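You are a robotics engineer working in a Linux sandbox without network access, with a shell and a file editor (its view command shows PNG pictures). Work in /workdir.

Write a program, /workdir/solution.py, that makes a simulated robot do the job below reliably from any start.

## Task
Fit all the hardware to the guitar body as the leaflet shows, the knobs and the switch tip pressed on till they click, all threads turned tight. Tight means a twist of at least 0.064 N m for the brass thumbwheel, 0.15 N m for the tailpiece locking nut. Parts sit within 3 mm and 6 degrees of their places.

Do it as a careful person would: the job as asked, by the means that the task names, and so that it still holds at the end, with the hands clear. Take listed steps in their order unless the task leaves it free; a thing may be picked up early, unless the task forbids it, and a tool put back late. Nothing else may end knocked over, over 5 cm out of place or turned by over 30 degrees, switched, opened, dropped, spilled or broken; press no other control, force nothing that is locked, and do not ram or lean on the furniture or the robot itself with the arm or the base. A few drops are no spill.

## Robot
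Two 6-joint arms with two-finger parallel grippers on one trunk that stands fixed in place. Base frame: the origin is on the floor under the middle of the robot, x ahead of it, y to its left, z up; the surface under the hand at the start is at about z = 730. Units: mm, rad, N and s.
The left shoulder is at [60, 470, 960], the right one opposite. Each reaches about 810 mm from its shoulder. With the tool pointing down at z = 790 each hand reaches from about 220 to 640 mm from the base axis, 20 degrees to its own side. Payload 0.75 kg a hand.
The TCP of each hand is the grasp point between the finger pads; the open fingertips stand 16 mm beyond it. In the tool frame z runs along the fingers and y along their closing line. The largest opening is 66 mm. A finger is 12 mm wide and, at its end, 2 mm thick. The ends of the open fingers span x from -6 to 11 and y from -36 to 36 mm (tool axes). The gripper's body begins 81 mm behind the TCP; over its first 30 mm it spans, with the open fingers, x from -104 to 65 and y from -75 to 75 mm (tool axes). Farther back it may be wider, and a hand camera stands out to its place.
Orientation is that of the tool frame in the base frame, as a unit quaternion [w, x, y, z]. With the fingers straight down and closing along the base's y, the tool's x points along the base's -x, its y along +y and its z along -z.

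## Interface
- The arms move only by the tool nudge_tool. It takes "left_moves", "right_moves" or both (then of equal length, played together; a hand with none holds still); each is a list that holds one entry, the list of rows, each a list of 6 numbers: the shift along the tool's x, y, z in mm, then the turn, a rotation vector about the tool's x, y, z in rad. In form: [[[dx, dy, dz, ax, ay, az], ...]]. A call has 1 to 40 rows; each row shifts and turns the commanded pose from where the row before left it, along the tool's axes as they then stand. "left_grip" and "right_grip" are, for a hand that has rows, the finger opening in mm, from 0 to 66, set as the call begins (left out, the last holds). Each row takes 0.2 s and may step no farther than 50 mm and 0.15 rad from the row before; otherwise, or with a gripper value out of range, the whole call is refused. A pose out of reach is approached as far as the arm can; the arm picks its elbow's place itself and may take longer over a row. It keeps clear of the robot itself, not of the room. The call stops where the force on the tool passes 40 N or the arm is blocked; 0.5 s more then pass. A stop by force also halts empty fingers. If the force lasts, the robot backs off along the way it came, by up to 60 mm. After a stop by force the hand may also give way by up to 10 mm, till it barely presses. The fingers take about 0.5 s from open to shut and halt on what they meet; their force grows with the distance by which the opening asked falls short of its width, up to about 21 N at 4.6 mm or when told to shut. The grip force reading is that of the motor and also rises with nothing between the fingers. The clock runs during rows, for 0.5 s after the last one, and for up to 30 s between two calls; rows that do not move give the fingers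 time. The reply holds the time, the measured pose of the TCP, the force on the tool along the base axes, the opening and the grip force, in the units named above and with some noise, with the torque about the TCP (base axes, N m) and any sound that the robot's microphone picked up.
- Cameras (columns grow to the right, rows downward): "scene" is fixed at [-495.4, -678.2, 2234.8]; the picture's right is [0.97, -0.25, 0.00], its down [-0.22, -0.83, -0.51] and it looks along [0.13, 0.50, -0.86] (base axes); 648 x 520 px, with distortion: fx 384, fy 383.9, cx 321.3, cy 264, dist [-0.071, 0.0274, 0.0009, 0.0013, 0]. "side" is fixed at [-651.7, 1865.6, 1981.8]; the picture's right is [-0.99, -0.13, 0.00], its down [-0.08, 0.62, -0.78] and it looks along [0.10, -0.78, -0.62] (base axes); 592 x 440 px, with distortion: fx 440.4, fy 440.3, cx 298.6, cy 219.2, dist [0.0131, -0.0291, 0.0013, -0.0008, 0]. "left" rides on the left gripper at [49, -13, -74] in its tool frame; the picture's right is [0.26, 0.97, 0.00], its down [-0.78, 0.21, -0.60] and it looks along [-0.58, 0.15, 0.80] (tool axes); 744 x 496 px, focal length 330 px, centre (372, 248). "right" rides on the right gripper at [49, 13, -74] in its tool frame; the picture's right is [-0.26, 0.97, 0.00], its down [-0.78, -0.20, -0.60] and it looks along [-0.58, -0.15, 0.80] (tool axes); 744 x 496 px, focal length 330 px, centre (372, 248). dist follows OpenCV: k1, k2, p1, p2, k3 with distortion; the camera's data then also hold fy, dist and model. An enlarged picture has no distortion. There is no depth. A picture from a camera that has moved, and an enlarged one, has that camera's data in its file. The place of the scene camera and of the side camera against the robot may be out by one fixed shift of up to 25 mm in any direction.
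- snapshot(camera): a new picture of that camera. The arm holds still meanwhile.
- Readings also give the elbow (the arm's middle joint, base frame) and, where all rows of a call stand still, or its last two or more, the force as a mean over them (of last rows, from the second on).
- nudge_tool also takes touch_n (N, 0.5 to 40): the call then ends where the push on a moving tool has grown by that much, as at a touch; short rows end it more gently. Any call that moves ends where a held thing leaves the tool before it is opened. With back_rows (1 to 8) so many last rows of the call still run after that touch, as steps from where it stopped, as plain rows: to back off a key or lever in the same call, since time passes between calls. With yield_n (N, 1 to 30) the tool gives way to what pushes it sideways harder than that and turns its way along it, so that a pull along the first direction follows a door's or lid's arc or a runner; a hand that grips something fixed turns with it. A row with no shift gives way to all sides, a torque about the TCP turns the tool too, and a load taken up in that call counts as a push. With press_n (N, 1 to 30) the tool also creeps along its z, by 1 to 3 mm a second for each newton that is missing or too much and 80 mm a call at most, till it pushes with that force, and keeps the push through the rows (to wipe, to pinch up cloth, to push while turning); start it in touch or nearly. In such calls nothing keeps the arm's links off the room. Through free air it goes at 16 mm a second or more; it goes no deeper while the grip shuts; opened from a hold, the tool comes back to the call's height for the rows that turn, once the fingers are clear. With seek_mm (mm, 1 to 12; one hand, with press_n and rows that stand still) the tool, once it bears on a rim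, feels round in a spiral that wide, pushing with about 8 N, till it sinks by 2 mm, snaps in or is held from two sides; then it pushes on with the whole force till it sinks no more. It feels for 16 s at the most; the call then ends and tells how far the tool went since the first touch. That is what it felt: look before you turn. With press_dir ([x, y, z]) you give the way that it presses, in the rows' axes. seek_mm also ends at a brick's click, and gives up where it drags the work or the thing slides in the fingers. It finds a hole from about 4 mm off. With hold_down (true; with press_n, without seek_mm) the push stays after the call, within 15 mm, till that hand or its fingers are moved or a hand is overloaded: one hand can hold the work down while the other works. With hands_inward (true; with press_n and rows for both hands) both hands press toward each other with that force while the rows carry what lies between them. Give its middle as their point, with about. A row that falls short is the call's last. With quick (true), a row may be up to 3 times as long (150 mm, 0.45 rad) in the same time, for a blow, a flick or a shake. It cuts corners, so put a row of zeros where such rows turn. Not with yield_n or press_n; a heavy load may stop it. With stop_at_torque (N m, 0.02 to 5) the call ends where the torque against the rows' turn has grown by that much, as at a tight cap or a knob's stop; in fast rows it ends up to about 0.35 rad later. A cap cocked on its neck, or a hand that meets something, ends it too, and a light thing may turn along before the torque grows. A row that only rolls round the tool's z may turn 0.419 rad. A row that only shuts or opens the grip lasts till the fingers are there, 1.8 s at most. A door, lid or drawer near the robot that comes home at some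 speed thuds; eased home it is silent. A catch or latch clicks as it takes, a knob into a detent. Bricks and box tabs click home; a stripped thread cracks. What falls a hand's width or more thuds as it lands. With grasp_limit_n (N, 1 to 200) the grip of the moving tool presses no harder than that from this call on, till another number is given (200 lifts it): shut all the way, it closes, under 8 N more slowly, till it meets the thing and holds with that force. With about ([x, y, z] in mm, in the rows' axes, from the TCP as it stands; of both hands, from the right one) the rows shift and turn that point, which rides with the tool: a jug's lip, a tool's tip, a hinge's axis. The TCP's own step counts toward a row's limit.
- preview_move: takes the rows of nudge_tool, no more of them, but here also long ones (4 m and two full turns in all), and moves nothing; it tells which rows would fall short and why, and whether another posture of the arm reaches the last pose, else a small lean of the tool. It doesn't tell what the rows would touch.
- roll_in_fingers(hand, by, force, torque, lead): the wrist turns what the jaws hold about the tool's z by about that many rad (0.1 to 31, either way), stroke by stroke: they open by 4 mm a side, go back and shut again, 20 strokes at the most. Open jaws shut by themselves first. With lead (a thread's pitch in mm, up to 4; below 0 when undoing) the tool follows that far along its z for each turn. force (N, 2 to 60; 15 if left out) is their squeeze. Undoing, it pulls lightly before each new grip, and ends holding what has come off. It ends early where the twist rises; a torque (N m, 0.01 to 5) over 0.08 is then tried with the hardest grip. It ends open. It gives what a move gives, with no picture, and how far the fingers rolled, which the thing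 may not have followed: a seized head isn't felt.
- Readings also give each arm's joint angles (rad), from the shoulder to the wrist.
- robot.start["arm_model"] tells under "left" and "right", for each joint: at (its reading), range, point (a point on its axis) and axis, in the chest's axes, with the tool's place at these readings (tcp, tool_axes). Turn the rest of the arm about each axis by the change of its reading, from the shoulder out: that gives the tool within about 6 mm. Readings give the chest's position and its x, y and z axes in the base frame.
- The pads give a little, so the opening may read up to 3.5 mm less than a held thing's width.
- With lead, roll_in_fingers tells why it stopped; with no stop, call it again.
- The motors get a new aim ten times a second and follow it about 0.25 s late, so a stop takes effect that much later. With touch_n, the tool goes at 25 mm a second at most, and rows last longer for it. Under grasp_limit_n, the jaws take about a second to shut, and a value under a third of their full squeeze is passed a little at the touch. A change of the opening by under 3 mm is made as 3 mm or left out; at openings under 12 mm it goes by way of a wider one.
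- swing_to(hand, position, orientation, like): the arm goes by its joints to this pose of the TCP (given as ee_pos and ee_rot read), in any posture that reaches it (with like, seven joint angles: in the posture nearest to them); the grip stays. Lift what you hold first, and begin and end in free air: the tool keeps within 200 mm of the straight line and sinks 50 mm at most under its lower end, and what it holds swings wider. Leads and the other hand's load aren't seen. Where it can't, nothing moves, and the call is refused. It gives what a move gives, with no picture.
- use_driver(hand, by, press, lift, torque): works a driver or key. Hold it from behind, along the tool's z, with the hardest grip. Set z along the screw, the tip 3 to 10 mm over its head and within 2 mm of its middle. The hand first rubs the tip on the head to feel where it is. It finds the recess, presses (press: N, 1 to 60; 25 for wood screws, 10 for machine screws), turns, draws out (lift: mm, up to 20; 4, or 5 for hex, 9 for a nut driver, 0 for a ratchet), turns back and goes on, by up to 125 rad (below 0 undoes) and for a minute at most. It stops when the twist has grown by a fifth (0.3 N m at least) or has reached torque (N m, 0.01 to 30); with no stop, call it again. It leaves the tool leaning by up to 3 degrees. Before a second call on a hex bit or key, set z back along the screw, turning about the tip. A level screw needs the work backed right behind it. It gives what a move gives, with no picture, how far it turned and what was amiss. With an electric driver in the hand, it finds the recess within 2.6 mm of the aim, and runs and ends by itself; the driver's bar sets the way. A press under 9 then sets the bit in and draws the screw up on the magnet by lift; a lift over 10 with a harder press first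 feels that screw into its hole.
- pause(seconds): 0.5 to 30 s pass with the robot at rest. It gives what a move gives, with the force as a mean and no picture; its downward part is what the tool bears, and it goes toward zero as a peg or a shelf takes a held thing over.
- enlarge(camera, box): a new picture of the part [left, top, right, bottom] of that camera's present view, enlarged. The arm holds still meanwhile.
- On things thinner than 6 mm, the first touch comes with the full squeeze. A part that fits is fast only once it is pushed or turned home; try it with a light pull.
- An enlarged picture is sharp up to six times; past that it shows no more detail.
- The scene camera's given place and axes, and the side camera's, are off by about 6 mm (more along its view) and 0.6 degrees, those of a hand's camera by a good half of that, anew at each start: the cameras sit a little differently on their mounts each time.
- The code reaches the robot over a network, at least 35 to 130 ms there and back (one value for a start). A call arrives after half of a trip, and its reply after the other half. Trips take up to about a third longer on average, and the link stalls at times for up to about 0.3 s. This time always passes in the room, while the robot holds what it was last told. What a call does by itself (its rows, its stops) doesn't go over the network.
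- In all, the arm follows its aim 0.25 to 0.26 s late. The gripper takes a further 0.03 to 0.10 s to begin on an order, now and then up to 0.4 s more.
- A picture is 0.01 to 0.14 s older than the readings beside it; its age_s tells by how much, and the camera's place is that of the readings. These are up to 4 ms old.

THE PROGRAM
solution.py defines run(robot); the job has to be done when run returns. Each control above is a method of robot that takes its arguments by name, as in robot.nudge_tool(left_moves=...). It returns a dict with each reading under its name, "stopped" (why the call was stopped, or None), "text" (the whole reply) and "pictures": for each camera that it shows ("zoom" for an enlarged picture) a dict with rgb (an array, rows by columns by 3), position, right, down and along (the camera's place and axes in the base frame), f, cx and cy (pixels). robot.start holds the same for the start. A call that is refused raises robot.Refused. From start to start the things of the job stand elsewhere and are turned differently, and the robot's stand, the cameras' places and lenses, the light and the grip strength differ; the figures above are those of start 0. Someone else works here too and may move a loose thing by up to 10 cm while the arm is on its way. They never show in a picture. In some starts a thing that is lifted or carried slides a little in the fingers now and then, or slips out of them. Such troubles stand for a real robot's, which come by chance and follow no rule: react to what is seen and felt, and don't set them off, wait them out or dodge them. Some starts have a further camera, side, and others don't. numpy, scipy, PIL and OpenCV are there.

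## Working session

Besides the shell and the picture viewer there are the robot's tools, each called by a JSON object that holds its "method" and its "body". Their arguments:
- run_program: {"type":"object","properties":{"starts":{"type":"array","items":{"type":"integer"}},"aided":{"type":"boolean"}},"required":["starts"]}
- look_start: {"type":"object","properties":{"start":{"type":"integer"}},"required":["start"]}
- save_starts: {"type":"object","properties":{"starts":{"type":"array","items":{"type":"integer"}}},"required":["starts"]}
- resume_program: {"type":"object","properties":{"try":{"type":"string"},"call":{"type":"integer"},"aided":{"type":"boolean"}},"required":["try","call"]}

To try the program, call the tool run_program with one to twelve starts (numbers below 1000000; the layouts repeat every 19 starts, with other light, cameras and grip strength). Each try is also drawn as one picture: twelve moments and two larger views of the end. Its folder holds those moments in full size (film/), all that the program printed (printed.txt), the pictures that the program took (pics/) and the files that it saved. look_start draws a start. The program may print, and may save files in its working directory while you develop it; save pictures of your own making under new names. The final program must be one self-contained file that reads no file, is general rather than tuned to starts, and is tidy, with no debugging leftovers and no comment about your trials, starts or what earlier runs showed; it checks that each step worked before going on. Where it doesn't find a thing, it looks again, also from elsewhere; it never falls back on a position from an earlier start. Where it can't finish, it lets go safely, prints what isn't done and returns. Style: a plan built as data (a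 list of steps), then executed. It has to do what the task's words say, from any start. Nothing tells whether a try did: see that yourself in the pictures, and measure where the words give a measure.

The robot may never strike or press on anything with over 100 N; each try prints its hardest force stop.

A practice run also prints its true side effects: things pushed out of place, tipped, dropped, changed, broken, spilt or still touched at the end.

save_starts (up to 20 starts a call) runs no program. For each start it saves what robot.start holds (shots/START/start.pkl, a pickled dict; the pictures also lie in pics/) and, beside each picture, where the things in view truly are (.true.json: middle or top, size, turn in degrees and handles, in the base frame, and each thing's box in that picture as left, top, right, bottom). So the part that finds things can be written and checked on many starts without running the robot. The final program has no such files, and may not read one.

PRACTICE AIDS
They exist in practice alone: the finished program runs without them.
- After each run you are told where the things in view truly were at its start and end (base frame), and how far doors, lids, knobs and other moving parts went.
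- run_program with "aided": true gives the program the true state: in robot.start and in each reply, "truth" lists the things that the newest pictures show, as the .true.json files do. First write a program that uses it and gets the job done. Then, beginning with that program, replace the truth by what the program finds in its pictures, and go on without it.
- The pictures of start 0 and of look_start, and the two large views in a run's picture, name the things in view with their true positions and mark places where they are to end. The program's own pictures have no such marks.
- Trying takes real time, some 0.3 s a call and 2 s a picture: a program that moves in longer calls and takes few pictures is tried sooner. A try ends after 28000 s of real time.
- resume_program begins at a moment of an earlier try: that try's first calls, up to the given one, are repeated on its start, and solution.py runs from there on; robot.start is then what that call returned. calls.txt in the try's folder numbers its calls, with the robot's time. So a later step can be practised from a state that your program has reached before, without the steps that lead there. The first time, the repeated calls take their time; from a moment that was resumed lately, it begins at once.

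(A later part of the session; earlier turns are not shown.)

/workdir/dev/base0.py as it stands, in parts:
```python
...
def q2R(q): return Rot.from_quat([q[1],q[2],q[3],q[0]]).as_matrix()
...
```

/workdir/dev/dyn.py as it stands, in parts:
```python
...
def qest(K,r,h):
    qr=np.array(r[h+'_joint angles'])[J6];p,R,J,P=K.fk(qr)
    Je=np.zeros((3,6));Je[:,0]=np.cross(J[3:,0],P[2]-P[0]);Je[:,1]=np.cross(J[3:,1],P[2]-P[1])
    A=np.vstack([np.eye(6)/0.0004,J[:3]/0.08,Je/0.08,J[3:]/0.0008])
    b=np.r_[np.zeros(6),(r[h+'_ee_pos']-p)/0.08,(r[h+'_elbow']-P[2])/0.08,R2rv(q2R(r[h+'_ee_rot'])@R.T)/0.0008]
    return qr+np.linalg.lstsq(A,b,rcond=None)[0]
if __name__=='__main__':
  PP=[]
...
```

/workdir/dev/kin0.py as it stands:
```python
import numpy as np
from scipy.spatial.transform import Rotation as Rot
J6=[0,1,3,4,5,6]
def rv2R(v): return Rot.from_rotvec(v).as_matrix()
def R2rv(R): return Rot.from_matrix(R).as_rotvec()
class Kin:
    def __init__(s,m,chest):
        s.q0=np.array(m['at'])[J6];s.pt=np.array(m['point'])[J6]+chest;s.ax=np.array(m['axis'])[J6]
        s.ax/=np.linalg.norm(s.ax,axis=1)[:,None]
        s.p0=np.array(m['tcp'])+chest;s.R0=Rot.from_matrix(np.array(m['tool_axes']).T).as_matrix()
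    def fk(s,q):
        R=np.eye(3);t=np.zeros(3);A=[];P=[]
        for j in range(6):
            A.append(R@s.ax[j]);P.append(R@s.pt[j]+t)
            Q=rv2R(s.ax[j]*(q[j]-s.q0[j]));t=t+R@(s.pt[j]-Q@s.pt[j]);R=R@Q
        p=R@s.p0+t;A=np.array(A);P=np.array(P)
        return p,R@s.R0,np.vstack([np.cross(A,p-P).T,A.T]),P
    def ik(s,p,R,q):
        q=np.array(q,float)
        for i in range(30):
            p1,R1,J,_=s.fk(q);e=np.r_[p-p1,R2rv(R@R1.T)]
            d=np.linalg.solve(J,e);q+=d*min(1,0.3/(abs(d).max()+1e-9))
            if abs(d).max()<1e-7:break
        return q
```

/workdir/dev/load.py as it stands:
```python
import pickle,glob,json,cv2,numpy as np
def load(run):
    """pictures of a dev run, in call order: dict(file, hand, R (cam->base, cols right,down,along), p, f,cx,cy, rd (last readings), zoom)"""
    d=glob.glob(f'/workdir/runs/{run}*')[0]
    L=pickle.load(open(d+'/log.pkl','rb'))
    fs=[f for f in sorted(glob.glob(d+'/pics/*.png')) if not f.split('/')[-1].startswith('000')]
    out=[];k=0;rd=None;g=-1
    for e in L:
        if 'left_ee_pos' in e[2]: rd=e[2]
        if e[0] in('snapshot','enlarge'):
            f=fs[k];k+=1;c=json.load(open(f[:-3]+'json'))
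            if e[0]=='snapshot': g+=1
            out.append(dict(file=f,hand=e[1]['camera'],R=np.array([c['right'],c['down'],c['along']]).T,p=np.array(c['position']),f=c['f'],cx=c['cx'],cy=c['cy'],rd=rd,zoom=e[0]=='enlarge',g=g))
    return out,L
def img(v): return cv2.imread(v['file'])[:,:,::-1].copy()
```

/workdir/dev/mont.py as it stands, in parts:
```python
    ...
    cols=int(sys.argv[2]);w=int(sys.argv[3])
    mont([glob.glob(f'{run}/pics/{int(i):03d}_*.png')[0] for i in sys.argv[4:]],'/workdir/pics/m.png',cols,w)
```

View /workdir/pics/a.png

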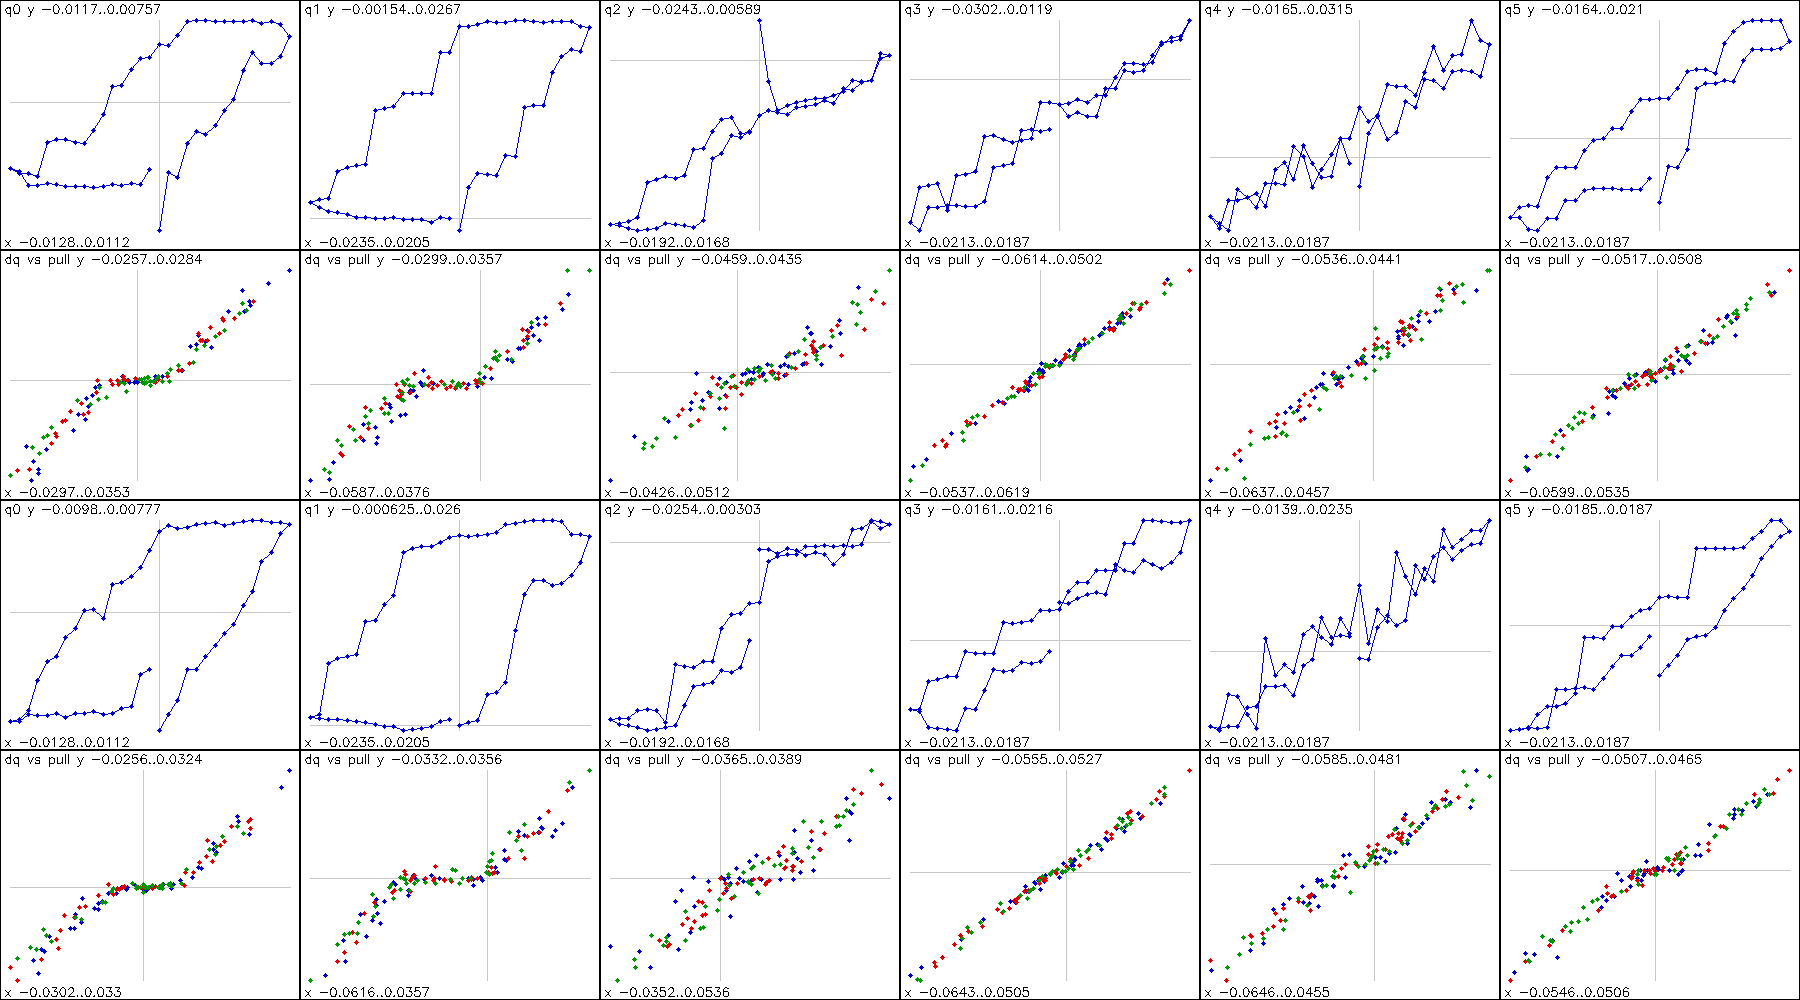

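```bash
cd /workdir; python3 - <<'EOF'
import sys;sys.path.insert(0,'/workdir/dev')
from dyn import *
np.set_printoptions(precision=1,suppress=True,linewidth=200)
V,L=load('008_start11')
K=Kin(L[0][2]['arm_model']['left'],np.array([0,0,960.]))
E=[e for e in L if 'qc' in e[2]]
q0=E[0][2]['qc']
for e in E[:34]+E[-6:]:
    r=e[2];q=qest(K,r,'left');pc,Rc,_,_=K.fk(r['qc'])
    print('%.1f'%r['t'],(q-q0)*1000,(r['qc']-q)*1000,r['left_ee_pos']-pc,R2rv(K.fk(q)[1]@Rc.T)*1000,r['left_contact_force'])
print(E[-1][2]['text'])
EOF
```

```text
47.9 [-11.7  -1.5   5.9  -5.1  -6.6 -11.5] [11.7  1.5 -5.9  5.1  6.6 11.5] [ 4.   5.4 -0.9] [ 2.1 -4.7 -1.7] [-7.2, 8.0, 0.1]
48.6 [-6.4  4.2 -2.9 -7.5  5.6 -5.1] [ 7.2 -2.7  4.1  8.9 -4.3  6.4] [ 3.6  4.  -0.3] [ 8.1 -3.  -2.6] [-8.1, 7.7, 0.6]
49.4 [-6.9  6.  -7.1 -6.6  9.5 -5.2] [ 8.5 -3.1  9.5  9.3 -6.9  7.9] [4.9 3.6 1.2] [ 6.8 -5.1 -3. ] [-3.8, 4.5, 0.4]
50.2 [-3.7  5.9 -6.5 -7.5  4.1 -2.1] [ 6.1 -1.5 10.1 11.5 -0.1  6.1] [5.8 2.1 1.9] [  2.6 -13.3  -4.4] [3.0, -1.1, 1.4]
50.9 [-2.7  5.8 -6.  -7.4  5.7  8.9] [ 5.9  0.  10.8 12.7 -0.4 -3.5] [6. 2. 3.] [  2.3 -15.6   4.5] [1.5, -0.8, 2.2]
51.7 [-2.9  8.5 -5.7 -1.9 12.8  9.6] [ 6.9 -1.2 11.7  8.5 -6.2 -2.9] [4.9 2.3 2.6] [ 3.2 -8.5  6.5] [-4.9, 3.6, 0.3]
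52.5 [-2.1  8.3 -5.5 -1.9 11.5  9.8] [ 6.9  0.5 12.7  9.9 -3.5 -1.8] [6.  1.8 3.5] [  0.8 -13.3   4.8] [-1.3, 1.7, 3.0]
53.2 [-0.8 14.9 -5.4  1.7 17.8 10.2] [ 6.4 -4.6 13.8  7.7 -8.4 -0.8] [4.7 1.9 1.2] [ 4.9 -5.1  4.1] [-5.8, 5.3, 1.1]
54.0 [ 0.2 15.2 -4.9  1.3 17.5 10. ] [ 6.2 -3.5 14.5  9.4 -6.9  0.7] [5.4 1.7 2.1] [ 3.8 -8.8  1.7] [1.8, 0.3, 1.6]
54.8 [ 2.9 15.2 -4.4  1.8 15.9 13.7] [ 4.3 -2.  15.2 10.2 -3.9 -1.7] [5.5 0.3 3. ] [  1.1 -13.2   1.9] [0.8, -0.5, 1.7]
55.5 [ 4.6 19.7 -2.8  4.8 19.7 15.8] [ 3.4 -5.  14.8  8.5 -6.4 -2.5] [4.4 0.7 1.4] [ 3.8 -7.7  2.4] [-4.6, 4.6, 1.8]
56.3 [ 3.6 21.7 -3.   7.3 20.  15.8] [ 5.2 -5.6 16.2  7.4 -5.3 -1.2] [5.  0.7 1.7] [ 1.8 -8.4  3.3] [-0.3, 1.8, 2.7]
57.1 [ 3.5 22.7 -2.8  7.5 19.7 15.8] [ 6.1 -5.1 17.2  8.5 -3.7  0.2] [6.1 0.7 2.1] [  0.4 -11.5   2.4] [-1.0, 2.4, 1.7]
58.0 [ 4.3 22.5  0.4  8.  18.6 15.9] [ 6.1 -3.4 15.2  9.3 -1.2  1.4] [6.2 0.6 2.4] [ -0.5 -13.6   0.9] [-0.2, 1.2, 1.6]
58.7 [ 6.  25.6  0.8 11.9 25.8 17.2] [ 5.2 -5.1 16.   6.8 -7.1  1.5] [4.9 0.9 1.8] [ 2.1 -6.8  0.8] [-3.4, 3.7, 2.0]
59.5 [ 7.1 25.8  1.1  8.6 26.8 20.8] [ 3.3 -6.7 14.5  8.7 -9.5 -3.5] [3.5 1.  0.6] [ 7.3 -3.9  3.1] [-4.1, 5.0, 1.5]
60.2 [ 7.5 26.5 -2.9  8.3 31.5 20.9] [  2.1  -8.9  17.3   7.7 -15.5  -4.9] [2.7 0.9 0.3] [10.1  0.7  3.7] [-7.7, 7.8, 0.7]
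61.0 [ 7.2 26.5 -3.2  6.9 23.6 21. ] [  1.6 -10.4  16.4   7.8  -8.9  -6.3] [ 3.2  0.1 -0.7] [ 7.6 -2.5  4.6] [-0.1, 2.5, 0.4]
61.8 [ 7.5 26.5 -4.3  3.3 23.3 20.9] [  0.5 -11.8  16.3  10.1 -10.   -7.6] [ 2.8  0.3 -1.5] [10.9 -1.9  3.9] [-2.4, 1.8, 1.1]
62.5 [ 7.4 26.3 -3.9  3.  19.9 20.5] [ -0.2 -13.1  14.7   9.   -7.9  -8.5] [ 2.3  0.1 -2.5] [10.7 -0.8  4.6] [0.2, -0.1, -0.7]
63.3 [ 7.4 26.5 -6.1  3.1 25.4 18.9] [ -1.  -14.8  15.7   7.5 -14.7  -8.2] [ 0.9  0.4 -3. ] [14.5  5.8  4.1] [-5.9, 4.6, -0.2]
64.1 [ 7.4 26.7 -5.8  3.2 19.4 16.9] [ -1.8 -16.4  14.2   6.1 -10.   -7.6] [ 0.7 -0.3 -4.3] [12.5  5.6  3.2] [-2.3, 1.3, -1.5]
65.0 [ 7.4 26.7 -6.2  0.3 14.3 11.5] [ -2.6 -17.9  13.4   7.7  -6.3  -3.5] [ 1.  -0.7 -5.3] [12.4  3.5 -2.2] [-0.7, 0.4, -2.9]
65.8 [ 7.6 26.4 -6.5 -3.3 16.3 12.2] [ -3.6 -19.1  12.5   9.9  -9.7  -5.6] [ 0. -0. -6.] [17.6  6.3 -2. ] [1.9, -1.8, -2.8]
66.6 [ 7.5 26.3 -6.7 -3.3 16.3 12.2] [ -4.3 -20.5  11.5   8.7 -11.   -6.9] [-0.9 -0.  -6.9] [19.2  9.9 -0.9] [2.9, -2.3, -1.2]
67.3 [ 7.4 26.4 -7.7 -4.7 16.8 11.9] [ -5.  -22.   11.3   8.7 -12.8  -7.9] [-1.6  0.2 -7.8] [21.5 12.6 -0.5] [0.7, -1.7, -2.9]
68.1 [ 6.1 26.  -7.4 -4.1  9.6  8.8] [ -4.5 -23.1   9.8   6.8  -6.9  -6.1] [-1.2 -0.2 -8.8] [18.  11.3 -1. ] [6.0, -5.9, -2.8]
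68.9 [ 5.2 25.9 -7.2 -4.8  8.2  7.1] [ -4.4 -24.4   8.4   6.1  -6.9  -5.7] [-1.8  0.2 -9.8] [19.2 13.7 -1.1] [3.0, -3.6, -3.6]
69.7 [ 5.3 25.8 -7.9 -5.  11.5  7.1] [ -5.3 -25.8   7.9   5.  -11.5  -7.1] [ -3.1   0.4 -10.6] [22.6 19.4 -0.1] [-1.1, -0.2, -4.5]
70.4 [  4.2  22.3 -10.3  -4.6   4.5   6.8] [ -5.  -23.8   9.1   3.3  -5.8  -8.2] [-1.9 -1.  -9.3] [15.6 13.6  2. ] [6.9, -7.2, -3.2]
71.2 [  4.1  22.3 -10.5  -4.6   4.5   6.8] [ -5.7 -25.2   8.1   2.   -7.1  -9.5] [ -2.8  -1.  -10.3] [17.1 17.3  3.1] [3.7, -5.9, -3.9]
72.0 [  3.1  16.9  -8.1 -11.8  -4.2   4.8] [ -5.5 -21.3   4.5   7.8   0.2  -8.8] [-1.4 -0.6 -9.3] [16.1  8.   0.3] [7.8, -7.6, -2.4]
72.7 [  1.5  16.8  -8.4 -12.3  -4.5   1.7] [ -4.7 -22.7   3.6   6.9  -0.9  -7. ] [ -1.6   0.1 -10.3] [17.7 11.1 -0.3] [6.4, -5.3, -3.1]
73.5 [  1.5  16.8 -10.2 -12.6  -1.4   1.7] [ -5.5 -24.2   4.2   5.9  -5.3  -8.4] [ -2.7   0.2 -10.9] [20.4 15.8  0.7] [-1.1, 0.6, -4.0]
259.0 [-10.1   9.8 -23.6 -34.4  29.   18.9] [  1.5 -19.2   3.3   5.8  -6.6   3.3] [-0.5  2.8 -8.7] [18.7 14.  -3.7] [0.2, 1.1, -2.1]
261.6 [-10.    9.6 -25.  -34.7  28.6  22.6] [  1.4 -19.1   4.7   6.2  -6.2  -0.3] [-0.1  2.5 -8.2] [17.6 12.1 -0.3] [0.6, -0.7, -2.7]
264.1 [ -9.8   9.4 -25.7 -34.6  28.7  22.6] [  1.2 -18.8   5.4   6.   -6.2  -0.3] [-0.   2.2 -7.8] [16.9 11.5 -0.4] [1.9, -0.9, -1.9]
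266.7 [ -9.3   8.1 -25.4 -35.4  28.2  22.7] [  0.7 -17.5   5.    6.9  -5.8  -0.5] [ 0.2  2.1 -7.4] [16.6  9.9 -1.1] [2.7, -2.1, -1.7]
269.2 [ -9.1   7.8 -25.4 -35.3  26.9  22.8] [  0.5 -17.2   5.1   6.7  -4.4  -0.5] [ 0.3  1.8 -7.1] [15.4  8.7 -1.3] [2.3, -2.0, -2.0]
271.8 [ -9.1   7.6 -26.  -35.5  26.7  22.8] [  0.5 -17.    5.6   7.   -4.3  -0.6] [ 0.5  1.7 -6.8] [15.   7.8 -1.3] [2.3, -1.9, -3.0]
t: 271.8
left_ee_pos: [447.7, 157.3, 862.6]
left_ee_rot: [0.006, -0.01, 1.0, 0.017]
left_contact_force: [2.3, -1.9, -3.0]
left_mean force: [2.04, -1.54, -1.62]
left_wrist_torque: [-0.01, 0.07, -0.02]
left_gripper_width: 0.0
left_gripper_force: 25.6
left_joint angles: [0.691, 0.613, 0.0, 1.332, -0.033, 1.211, 0.723]
left_elbow: [230.0, 329.0, 1171.0]
right_ee_pos: [327.3, -376.3, 999.0]
right_ee_rot: [-0.001, 0.003, 1.0, 0.008]
right_contact_force: [-0.1, 0.2, 0.0]
right_mean force: [-0.04, 0.0, 0.09]
right_wrist_torque: [0.01, -0.02, 0.0]
right_gripper_width: 0.0
right_gripper_force: 25.4
right_joint angles: [0.326, -0.229, 0.0, 2.025, 0.017, 1.344, 0.326]
right_elbow: [51.1, -473.0, 1266.1]
chest position: [0.1, 0.1, 959.9]
chest axes: [[1.0, 0.0, 0.0], [0.0, 1.0, 0.0], [0.0, 0.0, 1.0]]
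```

```bash
cd /workdir
python3 - <<'EOF'
import sys;sys.path.insert(0,'/workdir/dev')
from load import *;from mont import *
V,L=load('008_start11')
S=[v for v in V if not v['zoom']]
ims=[]
for v in S:
    im=cv2.imread(v['file'])[:260];cv2.putText(im,str(v['g']),(4,22),0,0.8,(0,255,0),2);ims.append(cv2.resize(im,(620,217),interpolation=cv2.INTER_AREA))
ims+=[ims[0]*0]*2
cv2.imwrite('/workdir/pics/m.png',np.vstack([np.hstack(ims[i:i+3]) for i in range(0,18,3)]))
EOF
```

```text
(no output)
```

View /workdir/pics/m.png

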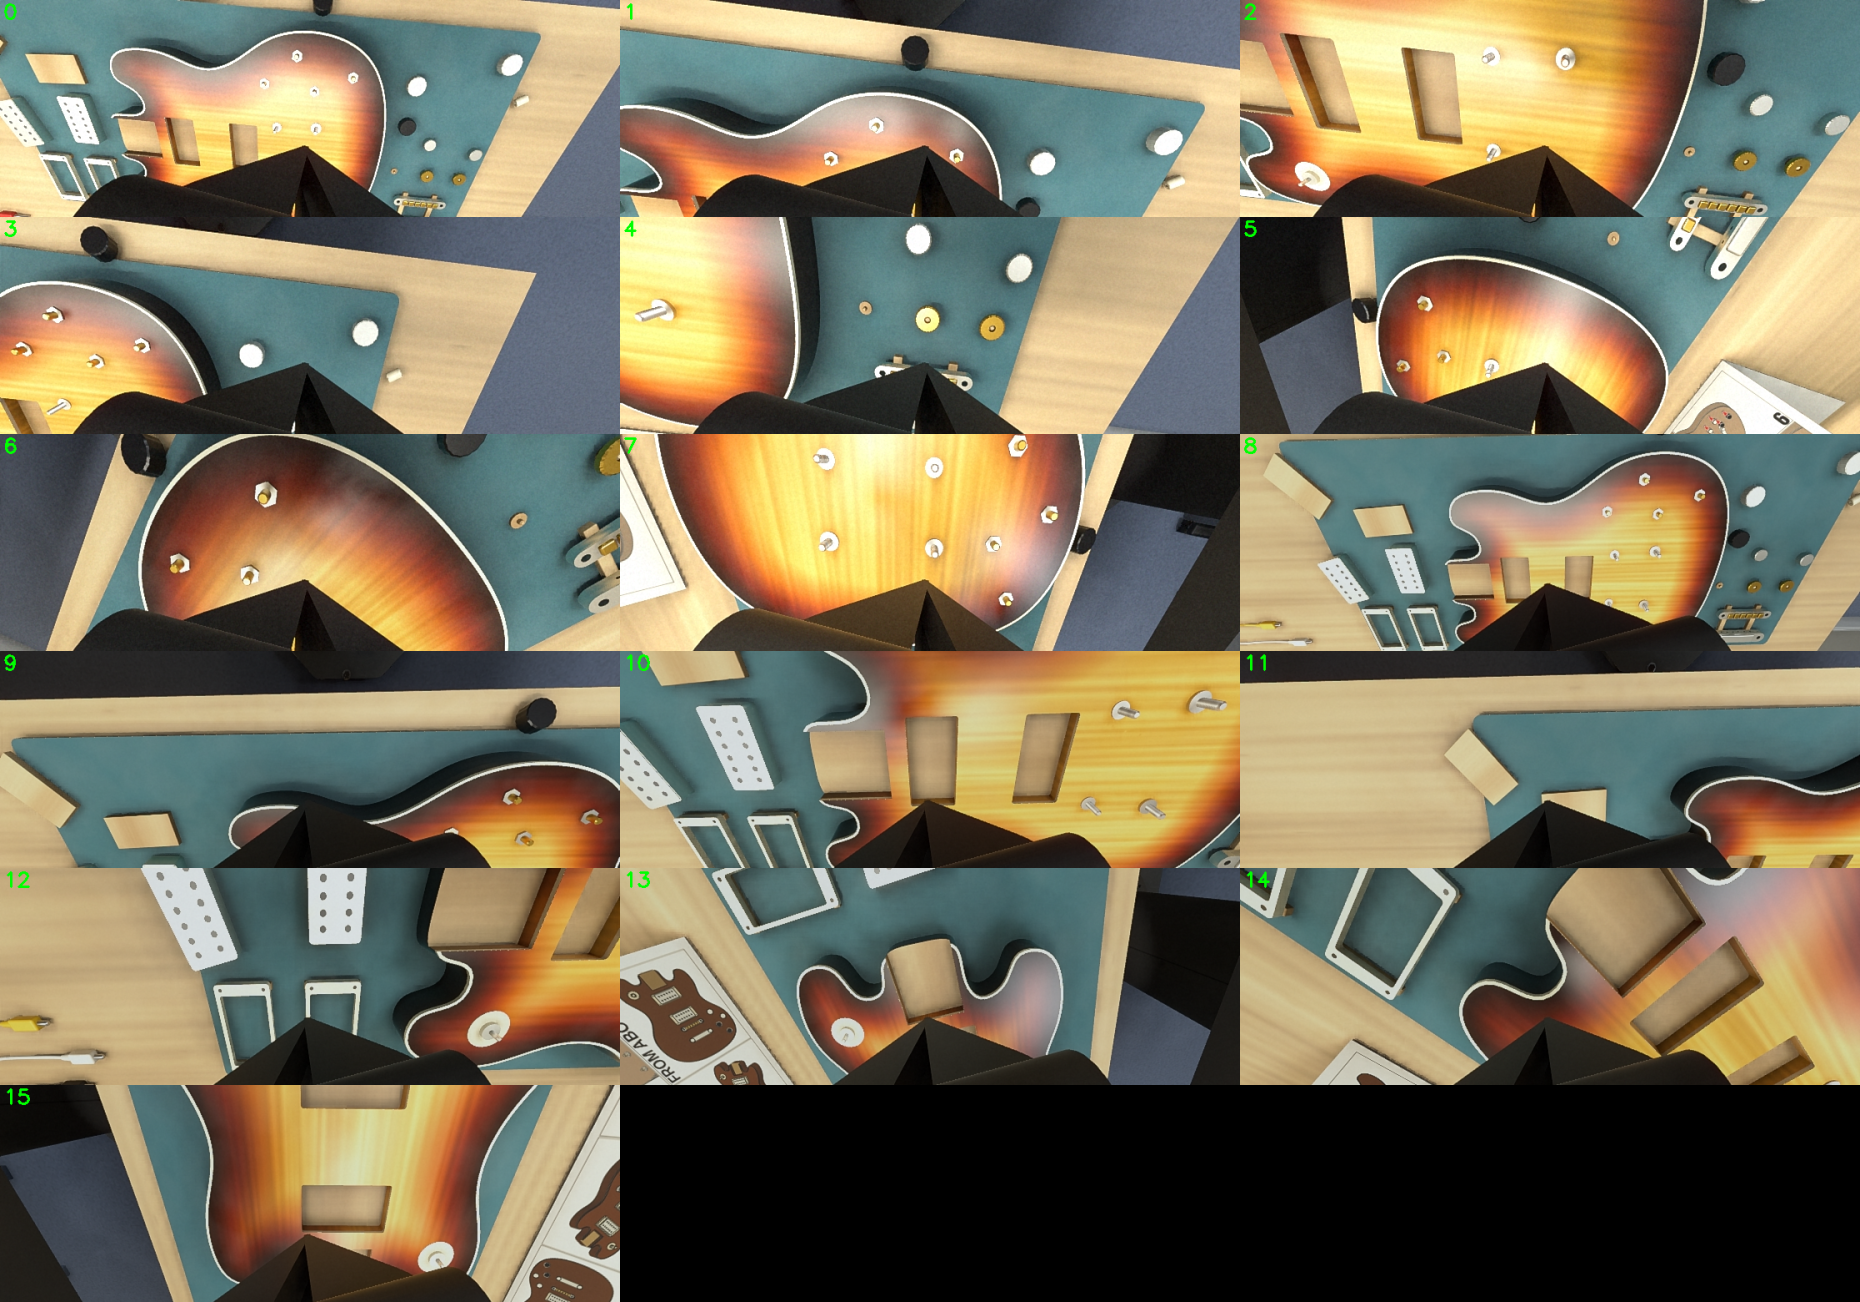

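```bash
cd /workdir; cat >> dev/load.py <<'EOF'
def mosaic(vs,sc=2.0,f0=330.5):
    out=None
    for c in vs:
        im=cv2.imread(c['file']);k=f0*sc/c['f']
        M=np.array([[k,0,372*sc-c['cx']*k],[0,k,248*sc-c['cy']*k]])
        w=cv2.warpAffine(im,M,(int(744*sc),int(496*sc)));m=cv2.warpAffine(np.ones(im.shape[:2],np.uint8),M,(int(744*sc),int(496*sc)),flags=0)
        if out is None: out=w
        else: out[m>0]=w[m>0]
    return out
EOF
python3 - <<'EOF'
import sys;sys.path.insert(0,'/workdir/dev')
from load import *
V,L=load('008_start11')
a=mosaic([v for v in V if v['g']==8])[:520]
b=cv2.resize(cv2.imread('/workdir/shots/1/pics/000_right.png'),None,fx=2,fy=2,interpolation=cv2.INTER_CUBIC)[:600]
cv2.imwrite('/workdir/pics/m.png',np.vstack([a,b]))
EOF
```

```text
(no output)
```

View /workdir/pics/m.png

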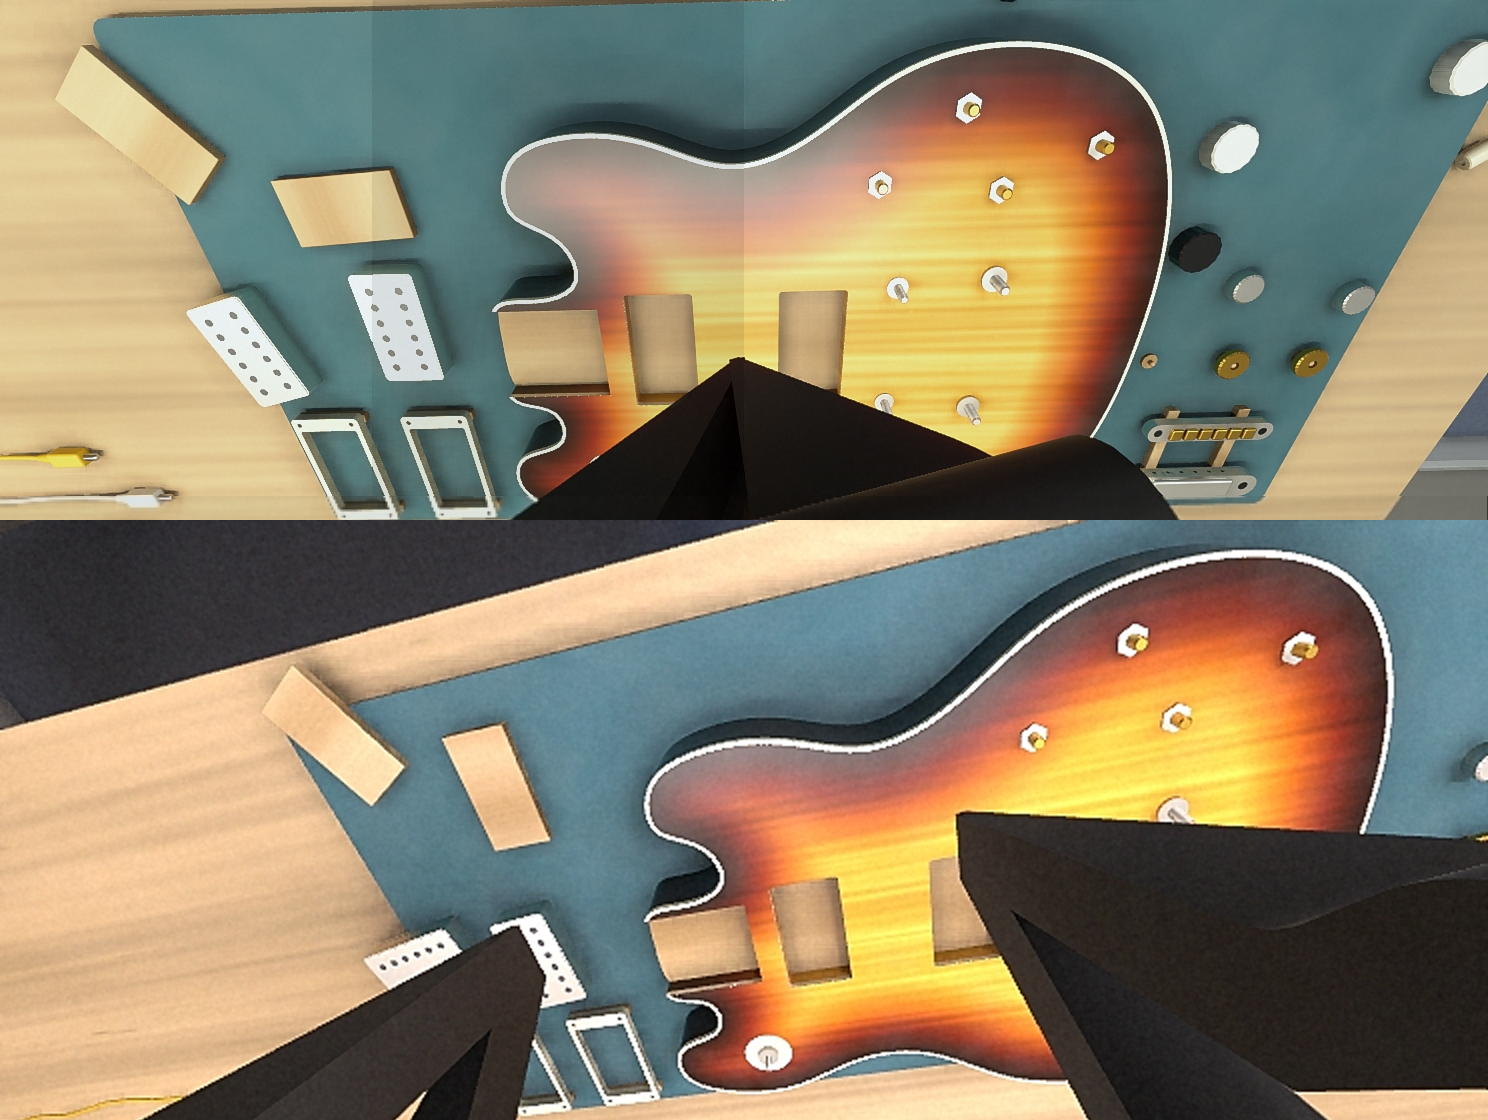

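```bash
cd /workdir; cat > dev/boot.py <<'EOF'
import sys;sys.path.insert(0,'/workdir/dev')
from load import *;from kin0 import *
np.set_printoptions(precision=2,suppress=True,linewidth=200)
O=np.array([444,0,739.])
def ortho(im,R,p,f,cx,cy,z,x0,x1,y0,y1,s):
    # rows = x, cols = y
    X,Y=np.meshgrid(np.arange(x0,x1,1/s),np.arange(y0,y1,1/s),indexing='ij')
    C=(np.stack([X,Y,np.full_like(X,z)],-1)-p)@R
    return cv2.remap(im,(f*C[...,0]/C[...,2]+cx).astype('f4'),(f*C[...,1]/C[...,2]+cy).astype('f4'),cv2.INTER_CUBIC)
def gridlines(o,x0,x1,y0,y1,s,step=20):
    for x in range(int(np.ceil(x0/step))*step,int(x1),step):
        for y in range(int(np.ceil(y0/step))*step,int(y1),step): cv2.circle(o,(int((y-y0)*s),int((x-x0)*s)),1,(255,0,0),-1)
        cv2.putText(o,str(x),(0,int((x-x0)*s)+4),0,0.4,(0,255,0))
    for y in range(int(np.ceil(y0/step))*step,int(y1),step): cv2.putText(o,str(y),(int((y-y0)*s)-10,10),0,0.35,(0,255,0))
    return o
def pnp(P,U,f,cx,cy,R,p):
    K=np.array([[f,0,cx],[0,f,cy],[0,0,1.]])
    ok,rv,t=cv2.solvePnP(np.array(P,float),np.array(U,float),K,None,R2rv(R.T).reshape(3,1),(-R.T@p).reshape(3,1),True)
    print(np.round(cv2.projectPoints(np.array(P,float),rv,t,K,None)[0][:,0]-U,1).tolist())
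    R1=rv2R(rv.ravel()).T;p1=-R1@t.ravel();print('dp',p1-p,'dR',np.degrees(R2rv(R1@R.T)));return R1,p1
if __name__=='__main__':
    V,L=load('008_start11');vs=[v for v in V if v['g']==8];v=vs[0]
    a=mosaic(vs)
    P=np.array([(482,288,752),(482,340,752),(430,276,751),(439,349,751),(350,232,753),(406,235,753),(440,-258,759),(454,-358,759),(371,-271,747),(279,-370,739),(505,-281,754),(505,-235,754)])-O
    U=[(1233,365),(1311,363),(1248,288),(1358,299),(1235,148),(1200,250),(398,328),(250,353),(345,209),(88,17),(401,418),(466,418)]
    R,p=pnp(P,U,661,744,496,v['R'],v['p']-O)
    b=(-170,170,-215,215,2)
    o=gridlines(ortho(a,R,p,661,744,496,45,*b),*b)
    s=pickle.load(open('/workdir/shots/2/start.pkl','rb'))['pictures']['right']
    V2,_=load('007_start11');v2=[v for v in V2 if v['g']==1]
    # same arm error is roughly valid for other views
    o2=gridlines(ortho(mosaic(v2),v2[0]['R'],v2[0]['p']-O,661,744,496,45,*b),*b)
    cv2.imwrite('/workdir/pics/m.png',np.hstack([o,o2]))
    pickle.dump((R,p),open('/workdir/dev/v8.pkl','wb'))
EOF
python3 dev/boot.py
```

```text
[[0.9, -0.5], [0.1, -0.5], [0.7, -0.1], [-0.6, 0.0], [-0.7, -0.0], [0.2, 1.4], [0.7, 1.7], [-0.2, 1.5], [0.1, -0.3], [0.2, -0.1], [-1.5, -0.8], [-0.0, -2.5]]
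dp [ 1.29 -2.03  2.38] dR [ 0.76  0.07 -0.58]
```

View /workdir/pics/m.png

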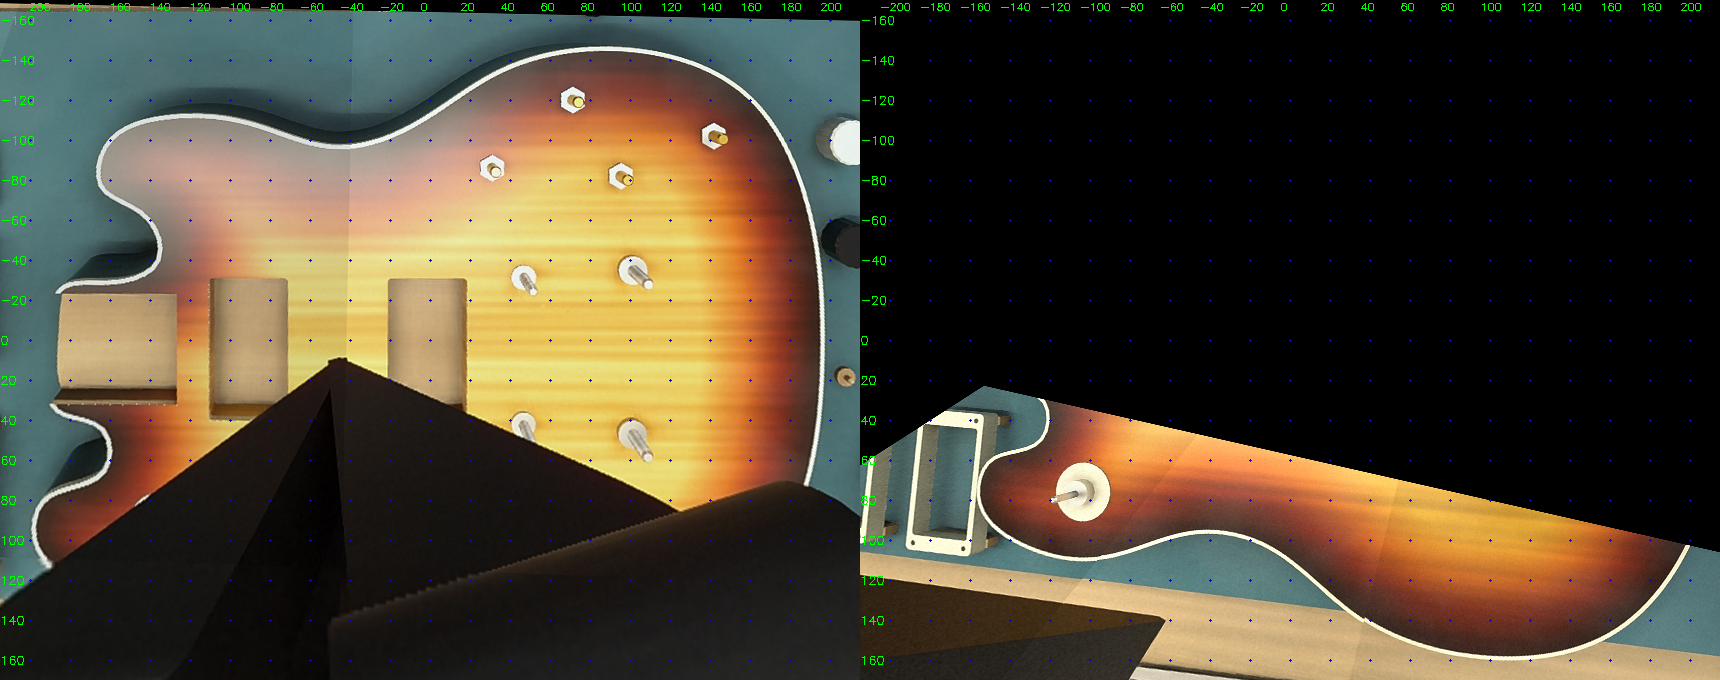

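```bash
cd /workdir; python3 - <<'EOF'
import sys;sys.path.insert(0,'/workdir/dev')
from load import *
V,L=load('007_start11')
ims=[]
for g in (9,11,12):
    vs=[v for v in V if v['g']==g];print(vs[0]['rd']['left_gripper_width'],vs[1]['f'],vs[1]['cx'],vs[1]['cy'])
    for v in vs:
        im=cv2.imread(v['file']);im=(255*(im/255.)**0.5).astype(np.uint8);ims.append(im)
cv2.imwrite('/workdir/pics/m.png',np.vstack([np.hstack(ims[i:i+2]) for i in (0,2,4)]))
EOF
```

```text
66.0 661.0 372.0 296.0
30.0 661.0 372.0 296.0
14.0 661.0 372.0 296.0
```

View /workdir/pics/m.png

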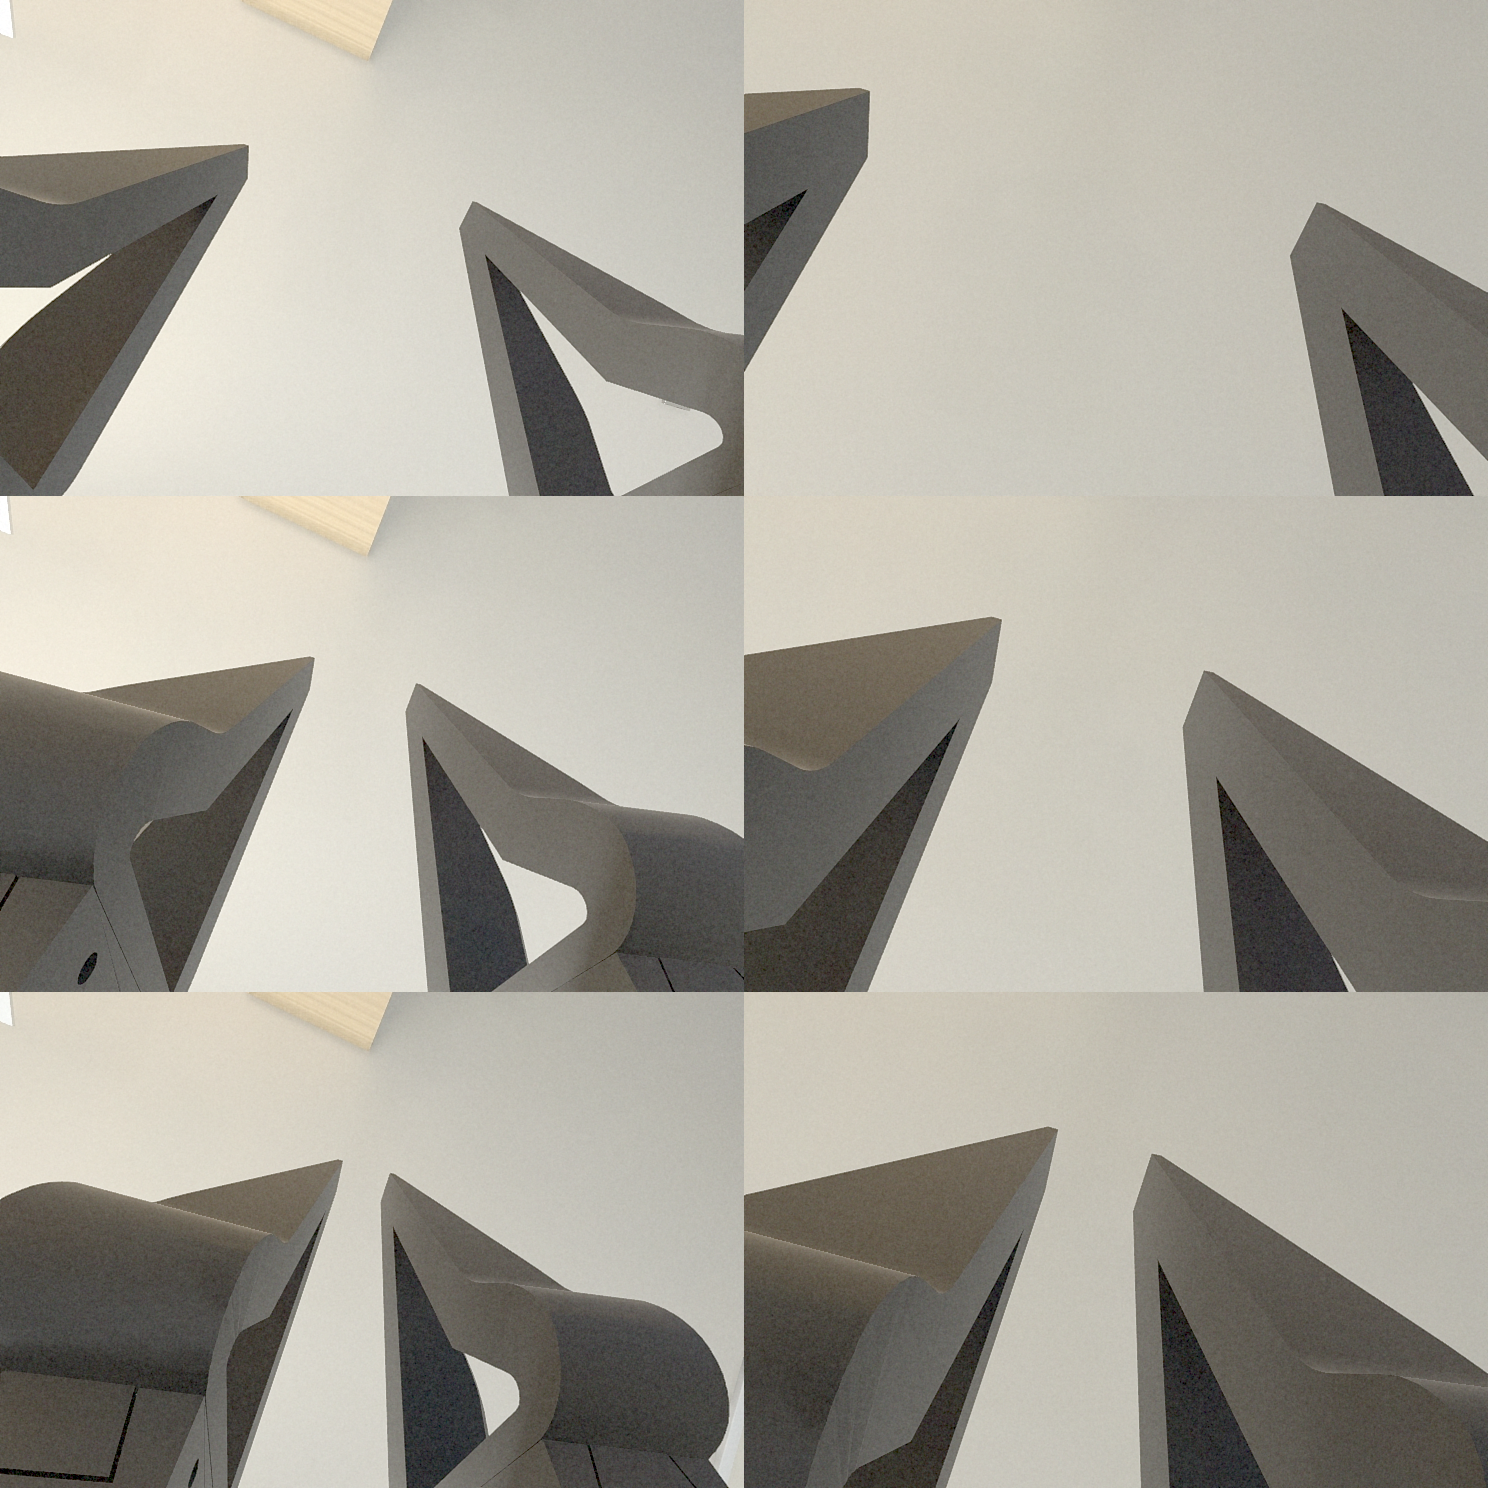

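```bash
cd /workdir; python3 - <<'EOF'
import sys;sys.path.insert(0,'/workdir/dev')
from load import *;from base0 import *;from kin0 import *
np.set_printoptions(precision=2,suppress=True,linewidth=200)
for s in range(0,19,2):
    st=pickle.load(open(f'shots/{s}/start.pkl','rb'));o=[]
    for h in('left','right'):
        c=st['pictures'][h];R=q2R(st[h+'_ee_rot']);Rc=R.T@np.array([c['right'],c['down'],c['along']]).T
        o+=[R.T@(c['position']-st[h+'_ee_pos']),Rc[:,2],Rc[:,0],c['f']]
    print(s,*o)
ims=[]
for s in range(19):
    im=cv2.imread(f'shots/{s}/pics/000_left.png');ims.append(np.vstack([cv2.resize(im[135:195,215:275],None,fx=1.6,fy=1.6),cv2.resize(im[185:245,445:505],None,fx=1.6,fy=1.6)]))
cv2.imwrite('pics/m.png',np.hstack(ims))
EOF
```

```text
0 [ 48.71 -11.96 -73.7 ] [-0.57  0.15  0.8 ] [ 0.26  0.97 -0.  ] 330.5 [ 48.11  12.86 -73.67] [-0.58 -0.15  0.8 ] [-0.26  0.97  0.  ] 330.5
2 [ 49.15 -13.36 -73.46] [-0.58  0.15  0.8 ] [0.26 0.97 0.  ] 330.5 [ 48.61  13.16 -73.77] [-0.58 -0.15  0.8 ] [-0.26  0.97  0.  ] 330.5
4 [ 48.38 -12.4  -73.6 ] [-0.58  0.15  0.8 ] [0.26 0.97 0.  ] 330.5 [ 48.54  12.35 -74.01] [-0.58 -0.15  0.8 ] [-0.25  0.97 -0.  ] 330.5
6 [ 48.8  -13.11 -73.5 ] [-0.58  0.15  0.8 ] [ 0.26  0.97 -0.  ] 330.5 [ 48.83  12.86 -73.82] [-0.58 -0.15  0.8 ] [-0.25  0.97 -0.  ] 330.5
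8 [ 49.03 -13.41 -73.49] [-0.58  0.15  0.8 ] [ 0.26  0.97 -0.  ] 330.5 [ 48.73  13.3  -74.  ] [-0.58 -0.15  0.8 ] [-0.26  0.97  0.  ] 330.5
10 [ 47.83 -13.21 -73.66] [-0.58  0.15  0.8 ] [0.26 0.97 0.  ] 330.5 [ 48.64  12.71 -73.82] [-0.58 -0.15  0.8 ] [-0.25  0.97  0.  ] 330.5
12 [ 48.56 -13.56 -73.72] [-0.58  0.16  0.8 ] [ 0.26  0.97 -0.  ] 330.5 [ 48.65  12.86 -73.67] [-0.58 -0.15  0.8 ] [-0.25  0.97 -0.  ] 330.5
14 [ 49.08 -12.56 -73.41] [-0.58  0.15  0.8 ] [ 0.25  0.97 -0.  ] 330.5 [ 48.62  13.26 -73.37] [-0.58 -0.15  0.8 ] [-0.26  0.97 -0.  ] 330.5
16 [ 48.85 -12.35 -73.41] [-0.58  0.15  0.8 ] [0.26 0.97 0.  ] 330.5 [ 48.42  13.31 -73.71] [-0.58 -0.15  0.8 ] [-0.26  0.97  0.  ] 330.5
18 [ 47.98 -12.9  -73.69] [-0.58  0.15  0.8 ] [0.25 0.97 0.  ] 330.5 [ 48.93  12.61 -73.68] [-0.58 -0.15  0.8 ] [-0.26  0.97  0.  ] 330.5
```

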